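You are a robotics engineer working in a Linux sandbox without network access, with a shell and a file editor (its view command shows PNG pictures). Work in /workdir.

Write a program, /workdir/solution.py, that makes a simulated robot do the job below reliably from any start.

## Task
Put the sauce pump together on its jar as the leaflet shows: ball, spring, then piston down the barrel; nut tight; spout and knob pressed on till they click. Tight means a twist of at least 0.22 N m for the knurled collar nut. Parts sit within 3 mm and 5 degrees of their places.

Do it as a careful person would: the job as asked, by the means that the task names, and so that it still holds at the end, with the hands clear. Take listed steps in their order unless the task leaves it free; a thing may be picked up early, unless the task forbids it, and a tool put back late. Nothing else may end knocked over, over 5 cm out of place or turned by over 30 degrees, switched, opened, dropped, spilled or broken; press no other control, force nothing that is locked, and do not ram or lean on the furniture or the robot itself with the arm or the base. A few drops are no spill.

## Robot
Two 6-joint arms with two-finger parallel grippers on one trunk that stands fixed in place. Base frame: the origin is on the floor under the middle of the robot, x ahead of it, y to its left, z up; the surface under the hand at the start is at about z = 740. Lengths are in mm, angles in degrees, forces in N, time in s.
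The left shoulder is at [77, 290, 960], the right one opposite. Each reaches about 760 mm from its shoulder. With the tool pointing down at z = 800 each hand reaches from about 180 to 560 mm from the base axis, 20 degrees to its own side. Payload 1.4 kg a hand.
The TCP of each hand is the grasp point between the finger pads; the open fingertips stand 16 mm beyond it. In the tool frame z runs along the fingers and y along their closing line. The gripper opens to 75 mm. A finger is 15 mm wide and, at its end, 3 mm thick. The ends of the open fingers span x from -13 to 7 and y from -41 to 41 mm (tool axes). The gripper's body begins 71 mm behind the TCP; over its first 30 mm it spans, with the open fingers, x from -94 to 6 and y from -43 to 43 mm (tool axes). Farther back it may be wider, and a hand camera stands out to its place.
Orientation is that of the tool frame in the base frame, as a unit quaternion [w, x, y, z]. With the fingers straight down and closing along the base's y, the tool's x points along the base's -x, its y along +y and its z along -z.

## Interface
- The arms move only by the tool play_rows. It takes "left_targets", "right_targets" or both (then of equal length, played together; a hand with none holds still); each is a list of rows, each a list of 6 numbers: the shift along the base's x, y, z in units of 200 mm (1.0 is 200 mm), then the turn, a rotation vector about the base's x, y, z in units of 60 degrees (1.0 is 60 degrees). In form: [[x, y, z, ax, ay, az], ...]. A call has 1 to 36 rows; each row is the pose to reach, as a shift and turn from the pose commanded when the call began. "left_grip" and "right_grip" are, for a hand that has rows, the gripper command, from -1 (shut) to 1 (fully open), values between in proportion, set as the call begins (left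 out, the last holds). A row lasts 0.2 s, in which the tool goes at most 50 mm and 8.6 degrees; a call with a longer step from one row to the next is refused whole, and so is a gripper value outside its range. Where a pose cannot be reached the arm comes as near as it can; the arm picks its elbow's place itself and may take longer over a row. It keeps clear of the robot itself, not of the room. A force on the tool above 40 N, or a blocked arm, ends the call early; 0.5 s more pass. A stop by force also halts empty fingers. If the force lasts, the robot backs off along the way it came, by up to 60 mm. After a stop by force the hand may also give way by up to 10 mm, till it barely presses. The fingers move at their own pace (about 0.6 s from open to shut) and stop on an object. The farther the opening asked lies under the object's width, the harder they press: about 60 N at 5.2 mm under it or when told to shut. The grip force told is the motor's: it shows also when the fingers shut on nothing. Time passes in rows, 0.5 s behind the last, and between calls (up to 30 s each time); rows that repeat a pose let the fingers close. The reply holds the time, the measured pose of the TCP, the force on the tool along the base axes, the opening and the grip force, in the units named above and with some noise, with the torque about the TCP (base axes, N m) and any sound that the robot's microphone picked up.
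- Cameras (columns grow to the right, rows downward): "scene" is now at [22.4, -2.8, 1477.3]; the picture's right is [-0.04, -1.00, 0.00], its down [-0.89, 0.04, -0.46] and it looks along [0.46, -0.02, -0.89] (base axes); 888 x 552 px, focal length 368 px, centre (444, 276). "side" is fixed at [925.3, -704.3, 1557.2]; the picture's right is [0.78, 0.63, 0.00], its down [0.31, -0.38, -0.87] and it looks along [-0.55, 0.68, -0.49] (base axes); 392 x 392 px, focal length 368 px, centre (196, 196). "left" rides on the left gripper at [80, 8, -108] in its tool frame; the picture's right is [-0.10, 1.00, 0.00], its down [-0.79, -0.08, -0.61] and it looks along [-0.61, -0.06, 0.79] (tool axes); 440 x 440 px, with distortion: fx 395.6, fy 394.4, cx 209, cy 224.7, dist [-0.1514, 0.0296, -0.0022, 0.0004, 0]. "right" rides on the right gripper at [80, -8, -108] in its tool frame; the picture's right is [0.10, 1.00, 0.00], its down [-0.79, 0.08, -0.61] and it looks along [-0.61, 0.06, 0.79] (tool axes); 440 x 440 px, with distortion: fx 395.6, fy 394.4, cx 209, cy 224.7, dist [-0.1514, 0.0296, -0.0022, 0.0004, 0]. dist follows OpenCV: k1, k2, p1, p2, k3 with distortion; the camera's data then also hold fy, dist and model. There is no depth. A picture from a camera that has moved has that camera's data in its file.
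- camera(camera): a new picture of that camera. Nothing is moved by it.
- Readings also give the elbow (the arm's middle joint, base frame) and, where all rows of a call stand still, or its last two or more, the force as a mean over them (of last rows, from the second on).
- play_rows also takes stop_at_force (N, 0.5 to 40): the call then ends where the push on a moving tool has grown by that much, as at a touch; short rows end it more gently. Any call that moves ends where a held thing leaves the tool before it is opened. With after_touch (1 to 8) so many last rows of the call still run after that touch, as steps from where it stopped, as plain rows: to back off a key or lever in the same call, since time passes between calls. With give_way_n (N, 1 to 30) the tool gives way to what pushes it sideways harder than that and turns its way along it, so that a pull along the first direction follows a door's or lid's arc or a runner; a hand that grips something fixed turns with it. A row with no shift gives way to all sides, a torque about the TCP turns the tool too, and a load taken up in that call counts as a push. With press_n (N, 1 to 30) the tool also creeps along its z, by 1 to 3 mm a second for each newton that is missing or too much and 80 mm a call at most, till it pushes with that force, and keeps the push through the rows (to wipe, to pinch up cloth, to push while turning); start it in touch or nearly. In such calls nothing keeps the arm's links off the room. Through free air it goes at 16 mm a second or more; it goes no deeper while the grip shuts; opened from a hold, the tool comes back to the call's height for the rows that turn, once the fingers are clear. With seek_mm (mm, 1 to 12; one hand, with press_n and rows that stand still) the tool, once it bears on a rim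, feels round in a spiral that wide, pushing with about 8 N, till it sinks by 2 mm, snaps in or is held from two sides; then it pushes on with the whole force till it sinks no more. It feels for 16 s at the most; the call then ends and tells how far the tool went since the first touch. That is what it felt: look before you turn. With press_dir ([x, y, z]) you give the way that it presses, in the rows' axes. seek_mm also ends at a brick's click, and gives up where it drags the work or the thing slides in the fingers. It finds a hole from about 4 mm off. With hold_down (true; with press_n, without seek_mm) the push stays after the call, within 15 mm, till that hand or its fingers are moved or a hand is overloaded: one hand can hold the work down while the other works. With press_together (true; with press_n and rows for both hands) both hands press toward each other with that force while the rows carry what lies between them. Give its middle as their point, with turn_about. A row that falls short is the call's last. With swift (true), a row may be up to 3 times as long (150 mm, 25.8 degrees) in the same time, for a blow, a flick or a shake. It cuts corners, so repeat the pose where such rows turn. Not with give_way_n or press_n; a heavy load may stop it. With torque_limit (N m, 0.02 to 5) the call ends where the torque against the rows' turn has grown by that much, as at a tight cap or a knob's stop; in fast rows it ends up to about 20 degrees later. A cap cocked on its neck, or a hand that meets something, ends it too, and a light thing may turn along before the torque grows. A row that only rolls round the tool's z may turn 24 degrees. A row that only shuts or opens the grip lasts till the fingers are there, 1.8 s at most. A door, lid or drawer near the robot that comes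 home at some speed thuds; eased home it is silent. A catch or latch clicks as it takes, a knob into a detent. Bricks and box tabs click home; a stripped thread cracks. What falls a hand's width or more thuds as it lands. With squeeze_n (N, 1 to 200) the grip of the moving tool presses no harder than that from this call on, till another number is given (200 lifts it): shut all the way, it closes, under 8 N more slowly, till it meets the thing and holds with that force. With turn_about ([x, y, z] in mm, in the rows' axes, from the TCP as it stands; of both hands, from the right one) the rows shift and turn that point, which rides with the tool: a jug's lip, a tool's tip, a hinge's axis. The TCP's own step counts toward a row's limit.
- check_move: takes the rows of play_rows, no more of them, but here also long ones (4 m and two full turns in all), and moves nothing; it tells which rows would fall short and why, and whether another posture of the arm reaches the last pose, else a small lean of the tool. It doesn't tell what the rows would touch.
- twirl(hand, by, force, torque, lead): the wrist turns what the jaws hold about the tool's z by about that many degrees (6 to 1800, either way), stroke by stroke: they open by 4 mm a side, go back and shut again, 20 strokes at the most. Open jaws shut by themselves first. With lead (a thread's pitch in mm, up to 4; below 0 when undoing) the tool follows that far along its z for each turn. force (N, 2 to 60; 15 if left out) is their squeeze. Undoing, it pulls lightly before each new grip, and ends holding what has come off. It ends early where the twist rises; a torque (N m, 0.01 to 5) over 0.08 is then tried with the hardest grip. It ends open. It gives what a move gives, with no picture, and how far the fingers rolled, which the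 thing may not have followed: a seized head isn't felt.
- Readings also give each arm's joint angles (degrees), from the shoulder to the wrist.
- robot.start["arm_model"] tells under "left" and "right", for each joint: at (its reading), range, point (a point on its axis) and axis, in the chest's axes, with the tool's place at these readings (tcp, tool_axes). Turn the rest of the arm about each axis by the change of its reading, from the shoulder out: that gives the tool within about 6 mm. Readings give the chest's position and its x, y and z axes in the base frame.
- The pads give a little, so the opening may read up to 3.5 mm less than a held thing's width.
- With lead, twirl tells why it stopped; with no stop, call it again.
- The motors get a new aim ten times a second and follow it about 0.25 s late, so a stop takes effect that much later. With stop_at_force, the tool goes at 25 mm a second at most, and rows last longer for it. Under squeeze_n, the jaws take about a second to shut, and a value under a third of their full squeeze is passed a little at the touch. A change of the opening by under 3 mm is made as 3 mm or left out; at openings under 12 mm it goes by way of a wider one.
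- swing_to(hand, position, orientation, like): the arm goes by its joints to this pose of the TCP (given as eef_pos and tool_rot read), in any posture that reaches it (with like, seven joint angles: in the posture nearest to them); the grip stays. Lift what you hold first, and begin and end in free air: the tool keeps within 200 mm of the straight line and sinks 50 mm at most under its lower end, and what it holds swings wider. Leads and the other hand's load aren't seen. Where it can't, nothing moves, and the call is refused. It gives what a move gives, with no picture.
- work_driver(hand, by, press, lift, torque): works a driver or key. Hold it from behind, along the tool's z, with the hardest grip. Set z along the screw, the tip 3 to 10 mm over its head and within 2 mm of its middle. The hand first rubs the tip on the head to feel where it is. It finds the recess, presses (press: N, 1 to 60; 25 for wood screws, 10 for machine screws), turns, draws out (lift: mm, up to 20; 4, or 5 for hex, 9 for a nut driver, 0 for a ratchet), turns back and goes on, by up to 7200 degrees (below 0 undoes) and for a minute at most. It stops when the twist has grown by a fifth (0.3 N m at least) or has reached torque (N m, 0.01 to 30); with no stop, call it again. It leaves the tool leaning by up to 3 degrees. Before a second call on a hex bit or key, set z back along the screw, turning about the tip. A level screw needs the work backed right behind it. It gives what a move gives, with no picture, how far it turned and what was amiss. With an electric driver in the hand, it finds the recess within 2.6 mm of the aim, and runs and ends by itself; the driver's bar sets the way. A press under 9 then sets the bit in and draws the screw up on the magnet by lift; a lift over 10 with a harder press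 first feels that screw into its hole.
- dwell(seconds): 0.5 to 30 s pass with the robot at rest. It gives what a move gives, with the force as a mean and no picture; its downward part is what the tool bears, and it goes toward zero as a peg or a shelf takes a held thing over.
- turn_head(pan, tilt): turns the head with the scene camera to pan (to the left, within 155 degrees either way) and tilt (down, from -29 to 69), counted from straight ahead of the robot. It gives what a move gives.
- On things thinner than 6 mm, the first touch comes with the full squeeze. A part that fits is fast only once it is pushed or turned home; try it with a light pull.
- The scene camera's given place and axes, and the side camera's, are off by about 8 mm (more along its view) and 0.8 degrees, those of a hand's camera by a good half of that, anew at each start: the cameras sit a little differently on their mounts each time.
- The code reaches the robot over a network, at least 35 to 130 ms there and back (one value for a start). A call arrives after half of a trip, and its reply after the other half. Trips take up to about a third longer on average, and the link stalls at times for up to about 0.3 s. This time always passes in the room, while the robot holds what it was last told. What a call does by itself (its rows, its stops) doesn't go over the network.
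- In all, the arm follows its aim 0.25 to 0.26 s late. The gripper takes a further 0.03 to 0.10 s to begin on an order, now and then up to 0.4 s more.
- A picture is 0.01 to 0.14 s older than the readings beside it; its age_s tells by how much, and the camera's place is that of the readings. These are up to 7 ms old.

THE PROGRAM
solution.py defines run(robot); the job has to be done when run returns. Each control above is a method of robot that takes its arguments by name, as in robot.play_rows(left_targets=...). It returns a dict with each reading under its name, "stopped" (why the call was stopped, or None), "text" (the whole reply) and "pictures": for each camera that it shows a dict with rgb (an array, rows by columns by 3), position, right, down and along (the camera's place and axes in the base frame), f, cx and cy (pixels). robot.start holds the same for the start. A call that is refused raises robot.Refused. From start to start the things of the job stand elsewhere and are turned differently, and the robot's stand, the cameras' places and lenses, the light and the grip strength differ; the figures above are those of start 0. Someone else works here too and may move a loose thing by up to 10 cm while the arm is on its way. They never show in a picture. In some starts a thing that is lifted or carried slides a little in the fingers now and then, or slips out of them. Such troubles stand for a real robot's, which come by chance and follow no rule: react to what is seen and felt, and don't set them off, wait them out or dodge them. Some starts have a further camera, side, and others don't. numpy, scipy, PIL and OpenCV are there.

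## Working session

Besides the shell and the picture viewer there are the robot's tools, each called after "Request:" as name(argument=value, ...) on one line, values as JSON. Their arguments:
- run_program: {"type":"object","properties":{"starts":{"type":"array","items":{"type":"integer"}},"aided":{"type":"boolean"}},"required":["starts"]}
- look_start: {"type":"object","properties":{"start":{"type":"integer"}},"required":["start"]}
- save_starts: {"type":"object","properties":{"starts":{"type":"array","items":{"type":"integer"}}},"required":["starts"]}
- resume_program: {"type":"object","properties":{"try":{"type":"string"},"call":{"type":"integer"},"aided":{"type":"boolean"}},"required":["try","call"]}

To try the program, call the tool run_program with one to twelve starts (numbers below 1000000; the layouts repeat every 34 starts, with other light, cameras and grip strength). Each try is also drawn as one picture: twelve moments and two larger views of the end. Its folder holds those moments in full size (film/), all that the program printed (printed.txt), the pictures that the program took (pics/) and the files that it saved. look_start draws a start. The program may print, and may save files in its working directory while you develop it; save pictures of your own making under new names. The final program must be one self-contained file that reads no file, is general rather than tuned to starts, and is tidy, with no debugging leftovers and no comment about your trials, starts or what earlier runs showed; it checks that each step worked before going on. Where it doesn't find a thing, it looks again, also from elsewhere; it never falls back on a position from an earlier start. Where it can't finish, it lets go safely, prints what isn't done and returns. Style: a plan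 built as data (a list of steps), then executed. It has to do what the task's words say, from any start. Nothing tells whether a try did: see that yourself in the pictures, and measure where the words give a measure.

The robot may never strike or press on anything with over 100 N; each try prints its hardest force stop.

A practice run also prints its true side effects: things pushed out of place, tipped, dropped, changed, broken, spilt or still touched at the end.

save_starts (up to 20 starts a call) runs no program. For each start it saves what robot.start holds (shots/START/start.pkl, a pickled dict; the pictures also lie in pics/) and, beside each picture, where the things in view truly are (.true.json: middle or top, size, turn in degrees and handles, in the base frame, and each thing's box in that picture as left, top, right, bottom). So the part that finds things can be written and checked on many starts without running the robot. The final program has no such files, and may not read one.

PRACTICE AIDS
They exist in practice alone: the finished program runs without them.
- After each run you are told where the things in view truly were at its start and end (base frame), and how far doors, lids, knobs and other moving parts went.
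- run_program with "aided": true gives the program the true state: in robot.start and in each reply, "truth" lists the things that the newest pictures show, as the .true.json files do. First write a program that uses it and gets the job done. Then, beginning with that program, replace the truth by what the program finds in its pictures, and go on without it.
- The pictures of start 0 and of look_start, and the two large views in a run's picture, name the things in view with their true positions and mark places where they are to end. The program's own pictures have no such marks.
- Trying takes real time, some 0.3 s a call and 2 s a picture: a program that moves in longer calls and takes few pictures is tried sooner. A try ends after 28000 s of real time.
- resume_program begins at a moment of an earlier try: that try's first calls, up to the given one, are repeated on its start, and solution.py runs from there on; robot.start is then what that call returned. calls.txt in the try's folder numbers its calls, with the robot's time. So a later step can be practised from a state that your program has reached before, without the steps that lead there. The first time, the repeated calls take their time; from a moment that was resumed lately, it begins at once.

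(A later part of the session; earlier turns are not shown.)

```bash
cd /workdir; cat src/a_math.py src/b_shapes.py
```

```text
"""Assembles the sauce pump on its jar with two arms.

Every part has a geometric model. Fitting the models to the pictures feeds one
Kalman filter that holds the parts' poses together with the errors of the arms'
joints and of the cameras' mounts. Grasps and paths are planned against that
estimate, and PLAN, at the end of the file, lists the steps.
Lengths are in mm, angles in degrees, forces in N.
"""
import itertools
from dataclasses import dataclass, field

import cv2
import numpy as np
from scipy.spatial import ConvexHull
from scipy.spatial.transform import Rotation

TABLE_Z = 740.0
BOARD_Z = 750.0
UP = np.array([0.0, 0.0, 1.0])
RAD = np.pi / 180


class Failed(Exception):
    """A step did not work this time; it may be tried again."""


# ---------------------------------------------------------------- geometry

def norm(v, keepdims=False):
    return np.sqrt(np.sum(np.square(v), axis=-1, keepdims=keepdims))


def unit(v):
    v = np.asarray(v, float)
    return v / np.maximum(norm(v, keepdims=True), 1e-9)


def ramp(value, low, high):
    return np.clip((value - low) / (high - low), 0, 1)


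def wrap(angle):
    return (angle + 180) % 360 - 180


def heading(v):
    return np.degrees(np.arctan2(v[..., 1], v[..., 0]))


def angle_between(a, b):
    return np.degrees(np.arccos(np.clip(np.sum(unit(a) * unit(b), axis=-1), -1, 1)))


def rot(vector):
    """Rotation matrices from rotation vectors."""
    return Rotation.from_rotvec(np.array(vector, float), degrees=True).as_matrix()


def rotvec(R):
    return Rotation.from_matrix(np.array(R)).as_rotvec(degrees=True)


def about(axis, angle):
    """Rotation matrices about the x, y or z axis (0, 1, 2)."""
    c, s = np.cos(np.radians(angle)), np.sin(np.radians(angle))
    i, j = (axis + 1) % 3, (axis + 2) % 3
    R = np.zeros(np.shape(angle) + (3, 3))
    R[..., axis, axis] = 1
    R[..., i, i], R[..., j, j], R[..., i, j], R[..., j, i] = c, c, -s, s
    return R


def turn_onto(a, b):
    """The smallest rotation that takes direction a to direction b."""
    axis = np.cross(a, b)
    if norm(axis) < 1e-9:
        axis = np.cross(a, [0.6, 0.8, 0.0] if abs(a[2]) > 0.5 else UP)
    return rot(unit(axis) * angle_between(a, b))


def pose(R=None, p=(0.0, 0.0, 0.0)):
    """4 x 4 poses from rotations and positions (either may be a stack)."""
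    R, p = np.eye(3) if R is None else np.asarray(R), np.asarray(p, float)
    T = np.zeros(np.broadcast_shapes(R.shape[:-2], p.shape[:-1]) + (4, 4))
    T[..., :3, :3], T[..., :3, 3], T[..., 3, 3] = R, p, 1
    return T


def inverse(T):
    R = np.swapaxes(T[..., :3, :3], -1, -2)
    return pose(R, -(R @ T[..., :3, 3:])[..., 0])


def carry(T, points):
    """Points (n x 3) taken through a pose or a stack of poses."""
    return np.asarray(points, float) @ np.swapaxes(T[..., :3, :3], -1, -2) + T[..., None, :3, 3]


def place_of(T, point):
    return T[..., :3, :3] @ np.asarray(point, float) + T[..., :3, 3]


def shifted(T, offset):
    return pose(T[..., :3, :3], T[..., :3, 3] + offset)


def nudged(T, delta):
    """T shifted by delta[:3] and turned about its own origin by delta[3:]."""
    return pose(rot(delta[3:]) @ T[:3, :3], T[:3, 3] + delta[:3])


def difference(T, base):
    """The delta for which nudged(base, delta) is T."""
    turn = T[..., :3, :3] @ np.swapaxes(base[..., :3, :3], -1, -2)
    return np.concatenate([T[..., :3, 3] - base[..., :3, 3], rotvec(turn)], axis=-1)


def skew(v):
    return np.cross(np.eye(3), np.asarray(v, float)[..., None, :])


def tilt_of(T):
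    return angle_between(T[..., :3, 2], UP)


# ---------------------------------------------------------------- the arm

BASES = {"left": np.array([60.0, 300.0, 960.0]), "right": np.array([60.0, -300.0, 960.0])}
SHOULDER = np.array([20.0, 0.0, 0.0])
UPPER_ARM = np.array([0.0, 0.0, 264.0])
FOREARM = np.array([245.0, 0.0, 60.0])
WRIST = np.array([0.0, 0.0, -74.0])
HAND = np.array([44.0, 0.0, 166.3])
DOWN = np.diag([-1.0, 1.0, -1.0])
# Joint angles here count from: upper arm upright, forearm level, tool down.
JOINT_LOW = np.array([-145.0, -88.0, -88.0, -178.0, -88.0, -118.0])
JOINT_HIGH = np.array([145.0, 118.0, 85.0, -2.0, 88.0, 118.0])


def chain(hand, q):
    """Points on the six joints, their axes, and the tool's pose."""
    q = np.asarray(q, float)
    yaw = about(2, q[..., 0])
    pitch = [yaw @ about(1, q[..., 1:n].sum(-1)) for n in (2, 3, 4)]
    shoulder = BASES[hand] + yaw @ SHOULDER
    elbow = shoulder + pitch[0] @ UPPER_ARM
    knuckle = elbow + pitch[1] @ FOREARM
    wrist = knuckle + pitch[2] @ WRIST
    R = pitch[2] @ about(0, q[..., 4]) @ about(2, q[..., 5]) @ DOWN
    points = np.stack([BASES[hand] + 0 * wrist, shoulder, elbow, knuckle, wrist, wrist], -2)
    axes = np.stack([yaw[..., 2]] + [yaw[..., 1]] * 3 + [pitch[2][..., 0], -R[..., 2]], -2)
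    return points, axes, pose(R, wrist + R @ HAND)


def forward(hand, q):
    return chain(hand, q)[2]


def room_of(q):
    """How many degrees joint angles keep from the joints' ends and from a stretched elbow."""
    bend = q[..., 2] + np.degrees(np.arctan2(FOREARM[0], FOREARM[2]))
    return np.minimum(np.minimum(q - JOINT_LOW, JOINT_HIGH - q).min(-1), (bend - 8) / 2)


def solve(hand, T):
    """Joint angles for tool poses, and their room."""
    R = T[..., :3, :3]
    wrist = T[..., :3, 3] - R @ HAND - BASES[hand]
    q0 = heading(wrist)
    local = about(2, -q0) @ R @ DOWN
    pitch = np.degrees(np.arctan2(local[..., 0, 2], local[..., 2, 2]))
    q4 = -np.degrees(np.arcsin(np.clip(local[..., 1, 2], -1, 1)))
    q5 = np.degrees(np.arctan2(local[..., 1, 0], local[..., 1, 1]))
    reach = (about(2, -q0) @ wrist[..., None])[..., 0] - SHOULDER - about(1, pitch) @ WRIST
    a, b, d = norm(UPPER_ARM), norm(FOREARM), norm(reach)
    cosine = (d * d - a * a - b * b) / (2 * a * b)
    bend = np.arccos(np.clip(cosine, -1, 1))
    q1 = np.degrees(np.arctan2(reach[..., 0], reach[..., 2])
                    - np.arctan2(b * np.sin(bend), a + b * np.cos(bend)))
    q2 = np.degrees(bend - np.arctan2(FOREARM[0], FOREARM[2]))
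    q = np.stack([q0, q1, q2, wrap(pitch - q1 - q2 + 90) - 90, q4, q5], -1)
    return q, np.where(np.abs(cosine) < 1, room_of(q), -99.0)


def gravity_torques(hand, q):
    """Roughly what the arm's own weight asks of each joint (N m)."""
    points, axes, T = chain(hand, q)
    masses = [(1.2, (points[..., 1, :] + points[..., 2, :]) / 2, 2),
              (1.0, (points[..., 2, :] + points[..., 3, :]) / 2, 3),
              (0.45, (points[..., 3, :] + points[..., 4, :]) / 2, 4),
              (0.4, points[..., 4, :], 5),
              (0.8, place_of(T, [-35, 0, -110]), 6)]
    torques = np.zeros(np.shape(q))
    for mass, centre, joints in masses:
        moments = np.cross(centre[..., None, :] - points, -9.81e-3 * mass * UP)
        torques[..., :joints] += np.sum(moments * axes, -1)[..., :joints]
    return torques


def reading_pose(reply, hand):
    w, x, y, z = reply[hand + "_tool_rot"]
    return pose(Rotation.from_quat([x, y, z, w]).as_matrix(), reply[hand + "_eef_pos"])


def camera_pose(picture):
    u, _, v = np.linalg.svd(np.array([picture["right"], picture["down"], picture["along"]]).T)
    return pose(u @ v, picture["position"])


# ---------------------------------------------------------------- shapes

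class Solid:
    """A profile of (r, z) corners swept round the z axis, or round a core rectangle.

    The profile runs anticlockwise. A third number at a corner tells how well it
    shows as a crease (1 if left out); below 0 it is not matched at all.
    """
    GRID = 0.25
    PAD = 3.0

    def __init__(self, colour, profile, core=(0.0, 0.0), at=None):
        self.colour = colour
        self.corners = np.array([c[:2] for c in profile], float)
        self.crease = np.array([c[2] if len(c) > 2 else 1.0 for c in profile])
        self.core = np.array(core, float)
        self.at = pose() if at is None else at
        self.back = inverse(self.at)
        self.sides = np.roll(self.corners, -1, 0) - self.corners
        self.normals = unit(self.sides[:, ::-1] * [1, -1])
        self.low = np.array([0.0, self.corners[:, 1].min() - self.PAD])
        self.high = self.corners.max(0) + self.PAD
        self.reach = norm(self.core) + self.corners[:, 0].max()
        self.middle = place_of(self.at, [0, 0, (self.low[1] + self.high[1]) / 2])
        self.radius = np.hypot(self.reach, np.ptp(self.corners[:, 1]) / 2)
        self.field = self._distance_field()

    def _distance_field(self):
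        cells = np.meshgrid(*[np.arange(a, b + self.GRID, self.GRID)
                              for a, b in zip(self.low, self.high)], indexing="ij")
        cells = np.stack(cells, -1) + [1e-3, 1e-3]
        distance, inside = np.full(cells.shape[:2], 1e3), np.zeros(cells.shape[:2], bool)
        for corner, side in zip(self.corners, self.sides):
            d = cells - corner
            if corner[0] > 0 or side[0] != 0:
                t = np.clip(d @ side / (side @ side), 0, 1)
                distance = np.minimum(distance, norm(d - t[..., None] * side))
            if side[1] != 0:
                t = d[..., 1] / side[1]
                inside ^= (t >= 0) & (t < 1) & (d[..., 0] < t * side[0])
        return np.where(inside, -distance, distance).astype(np.float32)

    def distance(self, points):
        """Signed distance of points given in the part's frame."""
        p = points @ self.back[:3, :3].T + self.back[:3, 3]
        r = np.hypot(np.maximum(np.abs(p[..., 0]) - self.core[0], 0),
                     np.maximum(np.abs(p[..., 1]) - self.core[1], 0))
        near_r, near_z = np.minimum(r, self.high[0]), np.clip(p[..., 2], self.low[1], self.high[1])
        d = self.field[(near_r / self.GRID + 0.5).astype(int),
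                       ((near_z - self.low[1]) / self.GRID + 0.5).astype(int)]
        beyond = np.hypot(r - near_r, p[..., 2] - near_z)
        return np.where(beyond > 0, beyond + np.maximum(d - 1.2, 0), d)

    def ring(self, r, z, spacing):
        """Points round the sweep at (r, z), with their outward directions."""
        n = 4 * max(2, int(np.pi * r / 2 / spacing + 0.5))
        turn = (np.arange(n) + 0.5) * 2 * np.pi / n
        out = np.stack([np.cos(turn), np.sin(turn)], -1)
        feet = np.sign(out) * self.core
        for axis in (0, 1):
            n = int(2 * self.core[axis] / spacing)
            for side in (-1, 1) if n else ():
                direction = np.tile(np.eye(2)[1 - axis] * side, (n, 1))
                along = np.outer((np.arange(n) + 0.5) * 2 / n - 1, np.eye(2)[axis])
                out = np.vstack([out, direction])
                feet = np.vstack([feet, (direction + along) * self.core])
        return np.c_[feet + r * out, np.full(len(out), z)], np.c_[out, np.zeros(len(out))]

    def skin(self, spacing):
        """Points on the surface with their normals, in the part's frame."""
        points, normals = [], []
        for corner, side, normal in zip(self.corners, self.sides, self.normals):
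            if corner[0] == 0 and side[0] == 0:
                continue
            n = max(1, int(norm(side) / spacing + 0.5))
            for r, z in corner + np.outer((np.arange(n) + 0.5) / n, side):
                p, out = self.ring(r, z, spacing)
                keep = slice(None, None, int(np.clip(spacing / norm(side), 1, 4)))
                points.append(p[keep])
                normals.append((out * normal[0] + UP * normal[1])[keep])
            if normal[0] == 0 and min(corner[0], corner[0] + side[0]) == 0 and self.core.all():
                grid = [np.linspace(-a, a, int(2 * a / spacing) + 1) for a in self.core]
                p = np.array(list(itertools.product(*grid, [corner[1]])))
                points.append(p)
                normals.append(np.tile(UP * normal[1], (len(p), 1)))
        return carry(self.at, np.vstack(points)), np.vstack(normals) @ self.at[:3, :3].T

    def outline(self, eye, spacing):
        """Edges facing the eye: rows of point, tangent, outward, weight, is-contour."""
        eye = place_of(self.back, eye)
        rows = []
        for i, (r, z) in enumerate(self.corners):
            if r == 0 or self.crease[i] < 0:
                continue
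            p, out = self.ring(r, z, spacing)
            faces = [out * n[0] + UP * n[1] for n in (self.normals[i - 1], self.normals[i])]
            facing = [np.sum(face * (eye - p), -1) > 0 for face in faces]
            contour = facing[0] ^ facing[1]
            weight = np.where(contour, 1.0, self.crease[i] * (facing[0] & facing[1]))
            rows.append(np.c_[p, np.cross(UP, out), faces[0] + faces[1], weight, contour])
        feet = self.core * [[1, 1], [1, -1], [-1, 1], [-1, -1]] if self.core.any() else [self.core]
        for i, (corner, side, normal) in enumerate(zip(self.corners, self.sides, self.normals)):
            if abs(normal[0]) < 0.05 or (corner[0] == 0 and side[0] == 0):
                continue
            if max(self.crease[i], self.crease[(i + 1) % len(self.crease)]) < 0:
                continue
            n = max(1, int(norm(side) / spacing + 0.5))
            rz = corner + np.outer((np.arange(n) + 0.5) / n, side)
            for foot, sign in itertools.product(feet, (-1, 1)):
                to_eye = eye[:2] - foot
                cosine = (corner[0] - normal[1] / normal[0] * (eye[2] - corner[1])) / norm(to_eye)
                if abs(cosine) >= 1:
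                    continue
                turn = np.arctan2(to_eye[1], to_eye[0]) + sign * np.arccos(cosine)
                out = np.array([np.cos(turn), np.sin(turn), 0])
                if (out[:2] * foot < 0).any():
                    continue
                row = np.r_[unit(out * side[0] + UP * side[1]), out * normal[0] + UP * normal[1],
                            min(1.0, norm(side) / spacing), 1.0]
                rows.append(np.c_[foot + rz[:, :1] * out[:2], rz[:, 1], np.tile(row, (n, 1))])
        rows = np.vstack(rows) if rows else np.zeros((0, 11))
        rows = rows[rows[:, 9] > 0]
        R = self.at[:3, :3].T
        return np.c_[carry(self.at, rows[:, :3]), rows[:, 3:6] @ R, rows[:, 6:9] @ R, rows[:, 9:]]

    def hides(self, points, eye, slack):
        """Which points (in the part's frame) this solid hides from the eye."""
        ray = unit(eye - points)
        closest = np.sum((self.middle - points) * ray, -1)
        miss = norm(points + closest[:, None] * ray - self.middle)
        half = np.sqrt(np.maximum((self.radius + 3) ** 2 - miss ** 2, 0))
        start, end = np.maximum(closest - half, 0.8), np.minimum(closest + half, norm(eye - points))
        hidden, some = np.zeros(len(points), bool), np.flatnonzero(end > start)
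        if len(some):
            steps = np.linspace(0, 1, int(np.clip(self.radius, 14, 60))) ** 1.4
            t = start[some, None] + np.outer((end - start)[some], steps)
            samples = points[some, None] + t[..., None] * ray[some, None]
            hidden[some] = self.distance(samples).min(1) < slack
        return hidden


def cylinder(colour, radius, z0, z1, at=None, core=(0.0, 0.0), crease=(1, 1)):
    return Solid(colour, [(0, z0), (radius, z0, crease[0]), (radius, z1, crease[1]), (0, z1)],
                 core, at)


class MirrorBall(Solid):
    """Its clearest edge is the line at which it stops mirroring the board."""

    def __init__(self, radius):
        turns = np.linspace(0, np.pi, 17)
        super().__init__("mirror", [(round(radius * np.sin(t), 3), -radius * np.cos(t), 0) for t in turns],
                         at=pose(p=[0, 0, radius]))
        self.size = radius

    def outline(self, eye, spacing):
        rim = super().outline(eye, spacing)
        rim[:, 9] *= 0.4
        to_eye = unit(eye - self.middle)
        horizon = unit(self.ring(1.0, -0.12, 0.17)[0])
        normals = unit(horizon + to_eye)
        along = unit(np.roll(normals, -1, 0) - np.roll(normals, 1, 0))
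        weight = ramp(normals @ to_eye, 0.35, 0.55)
        line = np.c_[self.middle + self.size * normals, along, normals - UP, weight, 0 * weight]
        return np.vstack([rim, line[weight > 0]])


def tube(colour, radius, path):
    """Round pieces along a path; only their flanks count as edges."""
    pieces = []
    for a, b in zip(np.array(path, float), np.array(path[1:], float)):
        length = norm(b - a)
        profile = [(0, 0), (radius, 0, -1), (radius, length / 2, 0), (radius, length, -1), (0, length)]
        pieces.append(Solid(colour, profile, at=pose(turn_onto(UP, unit(b - a)), a)))
    return pieces


class Shape:
    """A rigid thing made of solids. A part's origin is the middle of its underside."""

    def __init__(self, *solids, turns=0):
        self.solids = solids
        self.turns = turns  # looks alike this often in a turn about z; 0 if round
        self.size = max(solid.radius for solid in solids)
        self.spacing = float(np.clip(self.size / 7, 2.5, 14))
        skins = [solid.skin(min(self.spacing, max(solid.radius / 3, 2.5))) for solid in solids]
        self.points = np.vstack([s[0] for s in skins])
        self.normals = np.vstack([s[1] for s in skins])
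        self.colours = np.concatenate([[solid.colour] * len(s[0]) for solid, s in zip(solids, skins)])
        self.middle = (self.points.min(0) + self.points.max(0)) / 2
        self.radius = norm(self.points - self.middle).max() + 2
        self.height = max(self.points[:, 2].max(), 1.0)

    def distance(self, points):
        return np.min([solid.distance(points) for solid in self.solids], 0)

    def hides(self, points, eye, slack=-0.35):
        return np.any([solid.hides(points, eye, slack) for solid in self.solids], 0)
```

```bash
cd /workdir; cat src/c_parts.py src/c_robot.py
```

```text
# ---------------------------------------------------------------- the things

SHAPES = {
    "board": Shape(cylinder("green", 15, -10, 0, core=(135, 405), crease=(0, 1)), turns=1),
    "ring": Shape(Solid("white", [(17, 0, -1), (27, 0, 0), (27, 28), (18.5, 28, 0), (17, 26)])),
    "peg": Shape(Solid("white", [(0, 0), (8, 0, 0), (7.8, 18, 0), (6, 22), (0, 22)])),
    "tee": Shape(Solid("white", [(0, 0), (12, 0, 0), (7, 12.7, 0.3), (7, 18.5, -1), (0, 14.5)])),
    "stand": Shape(
        Solid("steel", [(0, 0), (16, 0, 0), (13, 10, -1), (5, 10, -1), (5, 22, -1), (0, 22)]),
        cylinder("steel", 1, 0, 25.5, at=pose(p=[60, 0, 0]), core=(3, 11), crease=(0, 1)), turns=1),
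    "leaflet": Shape(
        cylinder("white", 1, -2, 0, core=(150, 209), crease=(0, 1),
                 at=pose(about(1, -61.0), [73, 0, 132])), turns=1),
    "jar": Shape(
        Solid("steel", [(0, 16), (8, 16, -1), (8, 120), (4.2, 120, -1), (4.2, 16.5, -1), (0, 16.5)],
              core=(57, 42)),
        Solid("black", [(0, 16.5), (5.8, 16.5, -1), (5.8, 120, -1), (5.7, 120), (5.7, 18, -1), (0, 18)],
              core=(55.4, 40.4)),
        cylinder("black", 8, 0, 16, core=(56.8, 41.8)), turns=2),
    "lid": Shape(
        cylinder("steel", 8.5, 8, 12, core=(58.4, 43.4), crease=(0, 1)),
        Solid("steel", [(0.1, 0, -1), (5, 0, -1), (5, 8, -1), (0.1, 8, -1)], core=(55, 40)),
        Solid("steel", [(17, 12, -1), (22, 12, 0.3), (21, 32), (17.3, 32)]), turns=2),
    "barrel": Shape(
        Solid("white", [(4, 0, -1), (13, 0, 0), (16, 5, 0), (16, 100, 0), (21, 100, 0.5),
                        (21, 109.4, 0.7), (13.6, 110, 0.7), (13, 8, -1), (4, 4, -1)])),
    "ball": Shape(MirrorBall(7.5)),
    "spring": Shape(cylinder("wire", 11.5, 0.5, 63.7, crease=(0, 0))),
    "piston": Shape(
        Solid("blue", [(0, 0), (10.7, 0, 0), (11.8, 1.5, 0), (11.8, 14), (0, 14)]),
        Solid("steel", [(0, 14), (6, 14, 0.5), (6, 84, 0), (4.5, 87, 0.5), (0, 87)])),
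    "bush": Shape(
        Solid("yellow", [(6.3, 0), (12.3, 0, 0), (12.3, 6.5, 0), (20.4, 6.5, 0.3), (20.5, 11.2),
                         (10.4, 11.3, 0.5), (10.5, 22.8, 0.3), (9, 24.3, 0.3), (6.3, 24.3)])),
    "nut": Shape(
        Solid("black", [(23, 0), (27.7, 0, 0), (27.9, 31), (11.1, 31), (11.1, 27, -1), (23, 27, -1)])),
    "spout": Shape(
        Solid("white", [(6, 0, -1), (12.9, 0, 0.3), (13, 29), (5.2, 30, 0.5), (4.2, 39, 0.7), (0, 39),
                        (0, 14), (6, 14, -1)]),
        *tube("white", 5.1, [(13, 0, 22), (78, 0, 21), (87.5, 0, 14), (91, 0, 0)]), turns=1),
    "knob": Shape(
        Solid("brown", [(5, 0), (17.7, 0, 0), (17.9, 14.2, 0.3), (15, 19.6, 0.5), (0, 19.6), (0, 10),
                        (5, 10, -1)])),
}

# What is fixed on the board, in the board's frame.
FIXTURES = {
    "ring": pose(p=[70, 150, 0]),
    "peg": pose(p=[-80, 245, 0]),
    "tee": pose(p=[-80, 160, 0]),
    "stand": pose(about(2, -160.0), [90, -310, 0]),
}
# Parts that are kept on a fixture, and their pose on it.
KEPT = {"ball": ("tee", pose(p=[0, 0, 14.5])), "spout": ("stand", pose(p=[0, 0, 10]))}


# ---------------------------------------------------------------- the robot's own shape

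OPEN = 75.0
# Cross-sections of a finger: z, and there its least x, greatest x and thickness.
FINGER = [(16.0, -9.0, 5.2, 3.0), (-11.0, -30.0, 5.8, 7.3), (-52.0, -60.0, 6.5, 23.5)]
# The finger's outline as its camera sees it: (z, x) of the back edge, (z, thickness) in front.
FINGER_BACK = np.array([(-32, -43.1), (-20, -35.0), (0, -22.3), (6, -17.9), (12, -12.3), (16, -8.7)])
FINGER_FRONT = np.array([(-40, 18.6), (-12, 7.5), (-6, 6.5), (16, 2.9)])
FINGER_PAD = 0.75


def box(low, high):
    return np.array(list(itertools.product(*zip(low, high))), float)


def gripper_pieces(gap):
    """Corners of convex pieces in the tool frame: the fingers' four first, then the rest."""
    pieces = [np.array([(x, side * (gap / 2 + t), z) for z, back, front, thick in FINGER[k:k + 2]
                        for x in (back, front) for t in (0, thick)])
              for k in (0, 1) for side in (-1, 1)]
    half = max(gap / 2 + 36, 56)
    return pieces + [box((-92, -half, -71), (7, half, -52)), box((-94, -45, -95), (7, 45, -71)),
                     box((-76, -32, -200), (-12, 32, -95)), box((69, -27, -140), (107, 27, -101)),
                     box((-12, -18, -130), (66, 18, -106))]


class Fingers:
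    """The fingers as a shape to fit, which tells how their camera sits."""
    colour, size, spacing, middle = "black", 40.0, 2.0, np.zeros(3)

    def __init__(self, gap):
        self.solids, rows, points = (self,), [], []
        z = np.arange(15.0, -38, -1.5)
        for side in (-1, 1):
            inner = np.c_[np.interp(z, *FINGER_BACK.T), 0 * z + side * (gap / 2 + FINGER_PAD), z]
            outer = np.c_[5.4 - z / 50, side * (gap / 2 + np.interp(z, *FINGER_FRONT.T)), z]
            tip = np.array([(5.1, side * (gap / 2 + t), 16.0) for t in (1.3, 1.8, 2.3)])
            for line, outward in ((inner[z > -31], (0, -side, 0)), (outer, (0, side, 0)), (tip, UP)):
                rows.append(np.c_[line, unit(np.gradient(line, axis=0)),
                                  np.tile([*outward, 1, 0], (len(line), 1))])
            points.append((inner + outer) / 2)
        self.rows, self.points = np.vstack(rows), np.vstack(points)
        self.normals = np.tile([0.7, 0, -0.7], (len(self.points), 1))
        self.colours = np.array([self.colour] * len(self.points))

    def outline(self, eye, spacing):
        return self.rows

    def hides(self, points, eye):
        return np.zeros(len(points), bool)


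class Cloud:
    """Points on the surface of a piece that moves with the tool."""

    def __init__(self, points, padding=0.0):
        self.points, self.padding = points, padding
        self.centre = (points.min(0) + points.max(0)) / 2
        self.radius = norm(points - self.centre).max() + padding


def hexahedron_cloud(corners, spacing, padding):
    cube = corners.reshape(2, 2, 2, 3)
    steps = [np.linspace(0, 1, int(norm(np.diff(cube, axis=k)).max() / spacing + 2)) for k in range(3)]
    points = np.einsum("ai,bj,ck,ijkx->abcx", *[np.c_[1 - t, t] for t in steps], cube)
    inner = np.zeros(points.shape[:3], bool)
    inner[1:-1, 1:-1, 1:-1] = True
    return Cloud(points[~inner], padding)


def gripper_clouds(gap):
    detail = [(5, 0)] * 2 + [(8, 1)] * 2 + [(15, 3)] * 5
    return [hexahedron_cloud(piece, *d) for piece, d in zip(gripper_pieces(gap), detail)]


class Boxes:
    """The boxes round some pieces, as an obstacle."""

    def __init__(self, pieces):
        self.centres = np.array([(piece.max(0) + piece.min(0)) / 2 for piece in pieces])
        self.halves = np.array([np.ptp(piece, axis=0) / 2 for piece in pieces])

    def distance(self, points):
        d = np.abs(points[..., None, :] - self.centres) - self.halves
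        return (norm(np.maximum(d, 0)) + np.minimum(d.max(-1), 0)).min(-1)


class Balls:
    def __init__(self, centres, radii):
        self.centres, self.radii = centres, radii

    def distance(self, points):
        return (norm(points[..., None, :] - self.centres) - self.radii).min(-1)


# Balls along an arm: from which joint to which, at what share of the way, how large.
LINKS = np.array([(1, 2, t, 42) for t in np.linspace(0, 1, 7)]
                 + [(2, 3, t, 46) for t in np.linspace(1 / 6, 1, 6)] + [(3, 4, 0.5, 42), (3, 4, 1, 42)])
FAR_FROM_HAND = 10  # so many of them, from the shoulder out, can be met by the arm's own hand


def link_balls(points):
    a, b = [points[..., LINKS[:, k].astype(int), :] for k in (0, 1)]
    return a + (b - a) * LINKS[:, 2:3]


TABLE = Boxes([box((100, -900, 600), (1100, 900, TABLE_Z))])
TRUNK = Boxes([box((-300, -520, 600), (156, 520, 868)), box((-300, -520, 600), (146, 520, 874)),
               box((-60, -50, 870), (50, 50, 1500))]
              + [box(base - [36, 36, 100], base + [36, 36, 0]) for base in BASES.values()])
```

```bash
cd /workdir; cat src/d_vision.py src/e_belief.py
```

```text
# ---------------------------------------------------------------- pictures

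BOARD_RGB = np.array([88.0, 150.0, 92.0])
SPRING_PITCH = 6.5


def sample(image, uv):
    uv = np.ascontiguousarray(uv, np.float32)
    return cv2.remap(image, uv, None, cv2.INTER_LINEAR, borderMode=cv2.BORDER_REPLICATE)


def disk(diameter):
    size = int(diameter) // 2 * 2 + 1
    return cv2.getStructuringElement(cv2.MORPH_ELLIPSE, (size, size))


class Edges:
    """Colour gradients of an image, scaled by its brightness and less its grain."""

    def __init__(self, image):
        image = cv2.GaussianBlur(image, (0, 0), 0.7)
        self.gx = cv2.Sobel(image, cv2.CV_32F, 1, 0, scale=0.125)
        self.gy = cv2.Sobel(image, cv2.CV_32F, 0, 1, scale=0.125)
        self.level = cv2.GaussianBlur(image.mean(-1), (0, 0), 2.5) + 25
        self.grain = 1.3 * np.median(np.sqrt(self.gx ** 2 + self.gy ** 2).mean(-1))
        self.maps = None

    def _across(self, gx, gy, nx, ny):
        return norm(gx * nx + gy * ny) - 0.6 * norm(gy * nx - gx * ny)

    def _strength(self, across, level):
        contrast = np.maximum(across - self.grain, 0) / level
        return contrast / (contrast + 0.035)

    def profiles(self, uv, normals, offsets):
        """Gradient and edge strength (0 to 1) along the normals through the points."""
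        line = uv[:, None] + offsets[:, None] * normals[:, None]
        aside = normals[:, None, ::-1] * [1.5, -1.5]
        gx, gy = [sum(sample(g, line + k * aside) for k in (-1, 0, 1)) / 3 for g in (self.gx, self.gy)]
        across = self._across(gx, gy, normals[:, None, :1], normals[:, None, 1:])
        return across, self._strength(across, sample(self.level, uv[:, None]))

    def oriented(self):
        """Edge strength for eight directions of the normal."""
        if self.maps is None:
            maps = [self._across(self.gx, self.gy, np.float32(np.cos(a)), np.float32(np.sin(a)))
                    for a in np.arange(8) * np.pi / 8]
            self.maps = np.stack([cv2.GaussianBlur(self._strength(m, self.level), (0, 0), 0.8)
                                  for m in maps])
        return self.maps


class Picture:
    """One camera picture with the maps that models are matched against."""

    def __init__(self, camera, data, gain):
        self.camera = camera
        self.rgb = np.asarray(data["rgb"], np.float32)
        self.size = np.array(self.rgb.shape[1::-1])
        self.focal = np.array([data["f"], data.get("fy", data["f"])], float)
        self.centre = np.array([data["cx"], data["cy"]], float) - 0.5
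        self.lens = np.array(data.get("dist", np.zeros(5)), float)
        self.clear = np.full(self.rgb.shape[:2], 1e4, np.float32)  # depth at which the robot is
        self.edges = Edges(self.rgb)
        self.gain = self._white_balance() if gain is None else gain
        self.colours = self._colours()
        self.wires = {}

    def _white_balance(self):
        """Channel gains that give the green board its usual colour."""
        r, g, b = np.moveaxis(self.rgb, -1, 0)
        green = self.rgb[(g > 1.25 * r) & (g > 1.15 * b) & (g > 45)]
        if len(green) < 3000:
            return None
        green = green[green[:, 1] >= np.median(green[:, 1])]
        return (BOARD_RGB / np.median(green, 0)).astype(np.float32)

    def _colours(self):
        rgb = cv2.GaussianBlur(self.rgb, (0, 0), 0.8) * (1 if self.gain is None else self.gain)
        r, g, b = np.moveaxis(np.log(rgb + 6), -1, 0)
        red, blue, light = r - g, b - g, rgb.max(-1)
        green = ramp(-red, 0.2, 0.36) * ramp(-blue, 0.15, 0.3)
        wood = (ramp(red, 0.0, 0.08) * ramp(red, 0.5, 0.38) * ramp(red - blue, 0.3, 0.45)
                * ramp(blue, -0.85, -0.65) * ramp(light, 55, 80))
        grey = ramp(np.abs(red + 0.04), 0.36, 0.24) * ramp(np.abs(blue + 0.06), 0.36, 0.24)
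        colours = {
            "green": green,
            "wood": wood,
            "yellow": ramp(-blue, 0.6, 0.85) * ramp(red, -0.25, -0.1) * ramp(red, 0.55, 0.4),
            "blue": ramp(blue - red, 0.3, 0.55) * ramp(blue, -0.15, 0.05),
            "brown": ramp(red, 0.1, 0.35) * ramp(light, 190, 140) * ramp(blue, -1.3, -1.0) * (1 - wood),
            "black": ramp(light, 100, 65) * (1 - green * ramp(light, 25, 45)) * ramp(red, 0.5, 0.3),
            "white": grey * (1 - wood) * ramp(light, 50, 90),
        }
        colours["steel"] = (1 - np.maximum(green, wood)) * ramp(light, 25, 50)
        colours["mirror"] = 1 - green
        return colours

    def wire(self, depth):
        """Where fine dense texture fills the picture, as a spring's coils do at this depth."""
        pitch = int(round(SPRING_PITCH * self.focal[0] / depth))
        if pitch not in self.wires:
            e = self.edges
            contrast = np.sqrt(np.sum(e.gx ** 2 + e.gy ** 2, -1)) - 2 * e.grain
            dense = ramp(contrast / e.level, 0.02, 0.09).astype(np.float32) * (self.clear > depth)
            dense = cv2.morphologyEx(dense, cv2.MORPH_CLOSE, disk(1.3 * pitch + 1))
            dense = cv2.morphologyEx(dense, cv2.MORPH_OPEN, disk(1.6 * pitch + 2))
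            dense = cv2.erode(dense, disk(3))
            self.wires[pitch] = dense, Edges(np.dstack([100 + 100 * dense] * 3))
        return self.wires[pitch]

    def project(self, points):
        """Pixels of points given in the camera's frame."""
        xy = points[..., :2] / np.maximum(points[..., 2:], 5.0)
        r2 = np.minimum(np.sum(xy ** 2, -1, keepdims=True), 1.5)
        k1, k2, p1, p2, _ = self.lens
        bent = xy * (1 + k1 * r2 + k2 * r2 ** 2 + 2 * xy @ [[p2], [p1]]) + r2 * [p2, p1]
        return bent * self.focal + self.centre

    def ray(self, uv, rounds=5):
        """Directions, in the camera's frame, through pixels."""
        rays = np.concatenate([(uv - self.centre) / self.focal, np.ones_like(uv[..., :1])], -1)
        for _ in range(rounds):
            rays[..., :2] += (uv - self.project(rays * 100)) / self.focal
        return rays

    def shows(self, uv, depth):
        ij = np.clip(np.rint(uv).astype(int), 0, self.size - 1)
        inside = np.all((uv >= 3) & (uv < self.size - 4), -1)
        return inside & (self.clear[ij[..., 1], ij[..., 0]] > depth)

    def block(self, corners, grow):
        """Marks what lies behind a convex piece of the robot (corners in the camera's frame)."""
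        if corners[:, 2].min() < 10:
            return
        uv = self.project((corners[:, None] + corners).reshape(-1, 3) / 2)
        hull = cv2.convexHull(np.rint(np.clip(uv, -3e3, 3e3)).astype(np.int32))
        mask = cv2.fillConvexPoly(np.zeros(self.clear.shape, np.uint8), hull, 1)
        v, u = np.nonzero(cv2.polylines(mask, [hull], True, 1, 2 * grow + 1))
        planes = ConvexHull(corners).equations
        planes = planes[planes[:, 3] > 0]
        slope = self.ray(np.c_[u, v].astype(float), 2) @ planes[:, :3].T
        depth = np.max(planes[:, 3] / np.maximum(-slope, 1e-3), -1, initial=0)
        self.clear[v, u] = np.minimum(self.clear[v, u], np.minimum(depth, corners[:, 2].max()) - 1)


class View:
    """A shape as a picture should show it, at the pose T in the camera's frame."""

    def __init__(self, picture, shape, T, others=()):
        self.picture, self.shape, self.T = picture, shape, T
        self.depth = max(place_of(T, shape.middle)[2], 40.0)
        eye = inverse(T)[:3, 3]
        spacing = min(max(4 * self.depth / picture.focal[0], shape.size / 28), shape.spacing)
        rows = np.vstack([solid.outline(eye, spacing) for solid in shape.solids])
        facing = np.sum(shape.normals * unit(eye - shape.points), -1) > 0.25
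        facing = np.flatnonzero(facing)[::max(1, facing.sum() // 120)]
        points = np.vstack([rows[:, :3], shape.points[facing]])
        own = ~shape.hides(points, eye)
        seen = own & (carry(T, points)[:, 2] > 20)
        for other, other_T in others:
            relative = inverse(other_T) @ T
            some = np.flatnonzero(seen)
            seen[some] = ~other.hides(carry(relative, points[some]), place_of(relative, eye), -0.6)
        self.whole = rows[own[:len(rows)], 9].sum() + 1e-6
        self.rows, self.skin = rows[seen[:len(rows)]], facing[seen[len(rows):]]
        self.wiry = shape.solids[0].colour == "wire"

    def edges(self):
        return self.picture.wire(self.depth)[1] if self.wiry else self.picture.edges

    def colour(self, name):
        return self.picture.wire(self.depth)[0] if name == "wire" else self.picture.colours[name]

    def lines(self, T):
        """Camera-frame points, pixels and outward pixel normals of the edges at pose T."""
        points = carry(T, self.rows[:, :3])
        uv = self.picture.project(points)
        along, outward = [self.picture.project(points + 0.2 * self.rows[:, k:k + 3] @ T[:3, :3].T) - uv
                          for k in (3, 6)]
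        normals = unit(along[:, ::-1] * [1, -1])
        return points, uv, normals * np.where(np.sum(normals * outward, -1) < 0, -1, 1)[:, None]

    def share(self):
        """How much of the outline is in sight."""
        points, uv, _ = self.lines(self.T)
        return self.rows[self.picture.shows(uv, points[:, 2]), 9].sum() / self.whole

    def scores(self, shifts, T=None):
        """How well edges and colours agree (0 to 1 each) for pixel shifts of the model."""
        T, picture = self.T if T is None else T, self.picture
        shifts = np.asarray(shifts, int)

        def mean_of(maps, layers, points, weights):
            ij = np.rint(picture.project(points)).astype(int)[None] + shifts[:, None]
            shown = picture.shows(ij, points[:, 2]) * weights
            ij = np.clip(ij, 0, picture.size - 1)
            total = (maps[layers, ij[..., 1], ij[..., 0]] * shown).sum(1)
            missing = 0.25 * (weights.sum() - shown.sum(1)) + 1
            return (total + 0.1 * missing) / (shown.sum(1) + missing)

        points, uv, normals = self.lines(T)
        step = 1 if len(shifts) == 1 else max(1, len(uv) // 110)
        layers = np.rint(heading(normals) / 22.5).astype(int) % 8
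        edge = mean_of(self.edges().oriented(), layers[::step], points[::step], self.rows[::step, 9])
        if len(self.skin) == 0:
            return edge, 0 * edge
        names, layers = np.unique(self.shape.colours[self.skin], return_inverse=True)
        inner = carry(T, self.shape.points[self.skin])
        weights = np.array([COLOUR_WEIGHT.get(name, 1.0) for name in names])[layers]
        colour = mean_of(np.stack([self.colour(n) for n in names]), layers, inner, weights)
        return edge, colour

    def jacobian(self, T):
        """Pixels along the edges' normals for each unit of a nudge to T."""
        points, uv, normals = self.lines(T)
        scaled = normals * self.picture.focal / points[:, 2:]
        pull = np.c_[scaled, -np.sum(scaled * points[:, :2], -1) / points[:, 2]]
        return np.c_[pull, np.cross(points - T[:3, 3], pull) * RAD], uv, normals


COLOUR_WEIGHT = {"steel": 0.35}


@dataclass
class Fit:
    T: np.ndarray            # the pose found, in the camera's frame
    information: np.ndarray  # what the edges tell about a nudge to it
    matched: float           # share of the edges in sight that were found
    colour: float
    surprise: float          # squared Mahalanobis distance from the expected pose
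    share: float

    @property
    def merit(self):
        return self.matched + 0.6 * self.colour - 0.006 * self.surprise


def refine(view, T, expected, spread, widths):
    """Moves the model from T onto the nearest edges, held by the prior (expected, spread)."""
    stiffness = np.zeros((7, 7))
    stiffness[:6, :6] = np.linalg.inv(spread)
    stiffness[6, 6] = 1 / (0.8 if view.wiry else 0.3) ** 2
    swell, offsets = 0.0, np.arange(-9, 9.1, 0.5)
    for width in widths:
        J, uv, normals = view.jacobian(T)
        J = np.c_[J, view.rows[:, 10]]
        across, strength = view.edges().profiles(uv, normals, offsets)
        left, middle, right = across[:, :-2], across[:, 1:-1], across[:, 2:]
        peak = (middle > left) & (middle >= right)
        places = offsets[1:-1] + 0.25 * (right - left) / np.maximum(2 * middle - left - right, 1e-6) * peak
        quality = peak * strength[:, 1:-1] ** 2
        base = view.rows[:, 9] * view.picture.shows(uv, carry(T, view.rows[:, :3])[:, 2])
        scale = min(1.0, 45 / max(base.sum(), 1)) / (1.0 if view.wiry else 0.55) ** 2
        off = np.r_[difference(T, expected), swell]
        step = np.zeros(7)
        for _ in range(4):
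            misses = places - (J @ step + swell * J[:, 6])[:, None]
            odds = quality * np.exp(-0.5 * (misses / width) ** 2)
            found = odds.sum(1) / (odds.sum(1) + 0.04)
            miss = (odds * misses).sum(1) / (odds.sum(1) + 1e-9)
            weighted = J.T * base * found * scale
            step += np.linalg.solve(weighted @ J + stiffness, weighted @ miss - stiffness @ (off + step))
        T, swell = nudged(T, step[:6]), swell + step[6]
    full = weighted @ J
    information = full[:6, :6] - np.outer(full[:6, 6], full[6, :6]) / (full[6, 6] + stiffness[6, 6])
    off = difference(T, expected)
    return Fit(T, information, float(base @ found / (base.sum() + 2)),
               float(view.scores([[0, 0]], T)[1][0]), float(off @ stiffness[:6, :6] @ off),
               float(base.sum() / view.whole))


def fit_shape(picture, shape, expected, spread, others=()):
    """Finds a shape near its expected pose (camera frame); None if too little is in sight."""
    view = View(picture, shape, expected, others)
    if len(view.rows) < 10:
        return None
    uv = view.lines(expected)[1]
    anchor = view.rows[np.all((uv > -30) & (uv < picture.size + 30), -1), :3]
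    if len(anchor) < 10:
        return None
    # The prior splits into what shifts the whole outline and what changes its form.
    centre = place_of(expected, anchor.mean(0))
    to_pixels = np.c_[np.eye(2), -centre[:2] / centre[2]] * picture.focal[0] / centre[2]
    S = to_pixels @ np.c_[np.eye(3), -skew(centre - expected[:3, 3]) * RAD]
    shift_spread = S @ spread @ S.T
    lift = spread @ S.T @ np.linalg.inv(shift_spread)
    rest = spread - lift @ S @ spread
    J = view.jacobian(expected)[0]
    blur = np.sqrt(np.mean(np.sum(J @ rest * J, -1)))
    sigma = np.minimum(np.sqrt(np.diag(shift_spread)), 35)
    stride = 1 if sigma.max() < 4 else 2
    shifts = np.array(list(itertools.product(
        *[stride * np.arange(-n, n + 1) for n in (3.3 * sigma / stride + 2).astype(int)])))
    unlikely = np.sum(shifts @ np.linalg.inv(shift_spread + np.eye(2)) * shifts, -1)
    shifts, unlikely = shifts[unlikely < 14], unlikely[unlikely < 14]
    values, vectors = np.linalg.eigh(rest)
    draws = np.random.RandomState(0).randn(int(np.clip(3 * (blur - 1), 0, 14)), 6)
    draws = draws * np.sqrt(np.maximum(values, 0)) @ vectors.T
    starts = []
    for draw in np.vstack([np.zeros(6), draws]):
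        edge, colour = view.scores(shifts, nudged(expected, draw))
        score = edge + 0.5 * colour - 0.004 * unlikely
        for _ in range(1 if len(draws) else 2):
            best = score.argmax()
            starts.append((score[best], nudged(expected, draw + lift @ shifts[best])))
            score = np.where(norm(shifts - shifts[best]) < 4, -1, score)
    starts.sort(key=lambda start: -start[0])
    starts = [T for score, T in starts[:5] if score > starts[0][0] - 0.12]
    widths = (3.5, 2.5, 1.6, 1.0) if blur > 1.2 else (1.6, 1.0)
    best = max((refine(view, T, expected, spread, widths) for T in starts), key=lambda fit: fit.merit)
    view = View(picture, shape, best.T, others)
    if len(view.rows) < 10:
        return None
    return refine(view, best.T, expected, spread, (1.2, 0.9, 0.8))


# ---------------------------------------------------------------- the estimate

MOUNT_TURN = {"left": [-28.46, -31.36, 91.77], "right": [-30.575, -27.726, 81.12]}
JOINT_OFFSETS = np.array([0.5, 0.5, 0.45, 3.0, 2.2, 1.8])
FLEX = np.array([0.0, 0.04, 0.045, 0.55, 0.82, 0.0])        # degrees per N m
FLEX_SPREAD = np.array([0.0, 0.015, 0.015, 0.2, 0.15, 0.0])
BACKLASH = np.array([0.14, 0.0, 0.0, 0.0, 0.02, 0.06])
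PLAY = np.array([0.07, 0.03, 0.04, 0.09, 0.09, 0.08])
BASE_ERROR = np.array([0.0, 0.0, 0.0, 0.0, -1.0, 0.0])
# The readings are trimmed to be about right at the fingertips, so an offset in
# the wrist comes with a contrary one of the arm's base.
TRIM = np.zeros((6, 6))
TRIM[[0, 2, 1, 5], [3, 3, 4, 4]] = 4.2, -0.65, -0.8, -0.3
FIT_NOISE = np.diag(np.square([0.12] * 3 + [0.08] * 3))


def spread_of(xy, z, tilt, spin):
    return np.diag(np.square([xy, xy, z, tilt, tilt, spin]).astype(float))


def moved_to(origin, point):
    """Restates a nudge about origin as one about point."""
    return np.block([[np.eye(3), -skew(point - origin) * RAD], [np.zeros((3, 3)), np.eye(3)]])


def in_axes(R):
    """Restates a nudge given in the axes R in their parent's axes."""
    return np.kron(np.eye(2), R)


class Belief:
    """Kalman filter over blocks of six numbers: joint errors, camera mounts, things' poses.

    A thing's pose is given in the base frame, or in a tool's frame while a hand has it.
    """

    def __init__(self, start):
        self.keys, self.value, self.holder = [], {}, {}
        self.P = np.zeros((0, 0))
        self.motors, self.links, self.nominal_mount = {}, {}, {}
        for hand in BASES:
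            tool = reading_pose(start, hand)
            self.motors[hand] = self.links[hand] = solve(hand, tool)[0]
            camera = inverse(tool) @ camera_pose(start["pictures"][hand])
            self.nominal_mount[hand] = pose(rot(MOUNT_TURN[hand]), camera[:3, 3])
            self.put((hand, "offset"), np.zeros(6), np.diag(JOINT_OFFSETS ** 2))
            follows = np.zeros((6, len(self.P)))
            follows[:, self.span((hand, "offset"))] = TRIM
            self.put((hand, "base"), BASE_ERROR, spread_of(3, 2.5, 0.45, 0.05), follows=follows)
            self.put((hand, "flex"), FLEX.copy(), np.diag(FLEX_SPREAD ** 2))
            self.put((hand, "play"), np.zeros(6), np.diag(PLAY ** 2))
            axes = in_axes(rot(MOUNT_TURN[hand]))
            self.put(hand, self.nominal_mount[hand], axes @ spread_of(3, 6, 0.4, 0.4) @ axes.T, hand)
            self.put(hand + " fingers", pose(), spread_of(0.25, 0.25, 0.05, 0.05), hand)

    def span(self, key):
        i = 6 * self.keys.index(key)
        return slice(i, i + 6)

    def put(self, key, value, spread, holder=None, follows=None):
        """Sets a block afresh; its error is follows @ (the state's error) plus spread."""
        if key not in self.keys:
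            self.keys.append(key)
            self.P = np.pad(self.P, (0, 6))
        H = np.zeros((6, len(self.P)))
        if follows is not None:
            H[:, :follows.shape[1]] = follows
        rows, own = H @ self.P, H @ self.P @ H.T + spread
        s = self.span(key)
        self.P[s], self.P[:, s] = rows, rows.T
        self.P[s, s] = own
        self.value[key], self.holder[key] = value, holder

    def loosen(self, key, spread):
        s = self.span(key)
        self.P[s, s] += spread

    def follow(self, hand, tool_reading, via=()):
        """Takes in a new reading of an arm that went by way of the motor angles via."""
        motors = solve(hand, tool_reading)[0]
        for q in [*via, motors]:
            self.links[hand] = np.clip(self.links[hand], q - BACKLASH, q + BACKLASH)
        keep = np.exp(-np.abs(motors - self.motors[hand]).sum() / 40)
        self.motors[hand] = motors
        follows = np.zeros((6, len(self.P)))
        follows[:, self.span((hand, "play"))] = keep * np.eye(6)
        self.put((hand, "play"), keep * self.value[hand, "play"],
                 (1 - keep ** 2) * np.diag(PLAY ** 2), follows=follows)

    def joint_error(self, hand, q):
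        return (self.value[hand, "offset"] + self.value[hand, "play"]
                + self.value[hand, "flex"] * gravity_torques(hand, q))

    def base_error(self, hand):
        return nudged(pose(p=BASES[hand]), self.value[hand, "base"]) @ pose(p=-BASES[hand])

    def arm_at(self, hand, motors):
        """Points on the joints, their axes and the tool's pose, as they truly are."""
        points, axes, T = chain(hand, motors + self.joint_error(hand, motors))
        G = self.base_error(hand)
        return carry(G, points), axes @ G[:3, :3].T, G @ T

    def tool(self, hand):
        return self.arm_at(hand, self.links[hand])[2]

    def motors_for(self, hand, T):
        """Motor angles that truly bring the tool to T, and their room to the joints' ends."""
        q, room = solve(hand, inverse(self.base_error(hand)) @ T)
        q = q - self.joint_error(hand, q - self.value[hand, "offset"])
        return q, np.minimum(room, room_of(q))

    def where(self, key):
        holder = self.holder[key]
        return self.value[key] if holder is None else self.tool(holder) @ self.value[key]

    def arm_jacobian(self, hand, point):
        points, axes, _ = self.arm_at(hand, self.links[hand])
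        J = np.vstack([np.cross(axes, point - points).T * RAD, axes.T])
        H = np.zeros((6, len(self.P)))
        H[:, self.span((hand, "offset"))] = H[:, self.span((hand, "play"))] = J
        H[:, self.span((hand, "flex"))] = J * gravity_torques(hand, self.links[hand])
        H[:, self.span((hand, "base"))] = moved_to(BASES[hand], point)
        return H

    def jacobian(self, key, point):
        """How the state's error nudges a thing, in base axes and about point."""
        holder = self.holder[key]
        H = np.zeros((6, len(self.P))) if holder is None else self.arm_jacobian(holder, point)
        axes = np.eye(3) if holder is None else self.tool(holder)[:3, :3]
        H[:, self.span(key)] = moved_to(self.where(key)[:3, 3], point) @ in_axes(axes)
        return H

    def relative(self, key, frame):
        """A thing's pose in the frame of another, and how the state's error nudges it there."""
        T, F = self.where(key), self.where(frame)
        H = in_axes(F[:3, :3].T) @ (self.jacobian(key, T[:3, 3]) - self.jacobian(frame, T[:3, 3]))
        return inverse(F) @ T, H

    def place(self, key, T, spread, parent=None, holder=None):
        """Believes a thing to be at T (base frame), as sure as its parent is, plus spread."""
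        H = np.zeros((6, len(self.P))) if parent is None else self.jacobian(parent, T[:3, 3])
        if holder is not None:
            tool = self.tool(holder)
            axes = in_axes(tool[:3, :3].T)
            H = axes @ (H - self.arm_jacobian(holder, T[:3, 3]))
            T, spread = inverse(tool) @ T, axes @ spread @ axes.T
        self.put(key, T, spread, holder, H)

    def forget(self, key):
        self.value.pop(key, None)

    def update(self, H, shift, information, noise):
        """A fit moved the quantity H @ state by shift, from a prior widened by noise."""
        S = H @ self.P @ H.T + noise
        gain = self.P @ H.T @ np.linalg.inv(S)
        after = np.linalg.inv(np.linalg.inv(S) + information)
        self.P -= gain @ (S - after) @ gain.T
        self.P = (self.P + self.P.T) / 2
        for key, delta in zip(self.keys, (gain @ shift).reshape(-1, 6)):
            if key in self.value:
                value = self.value[key]
                self.value[key] = value + delta if value.ndim == 1 else nudged(value, delta)
```

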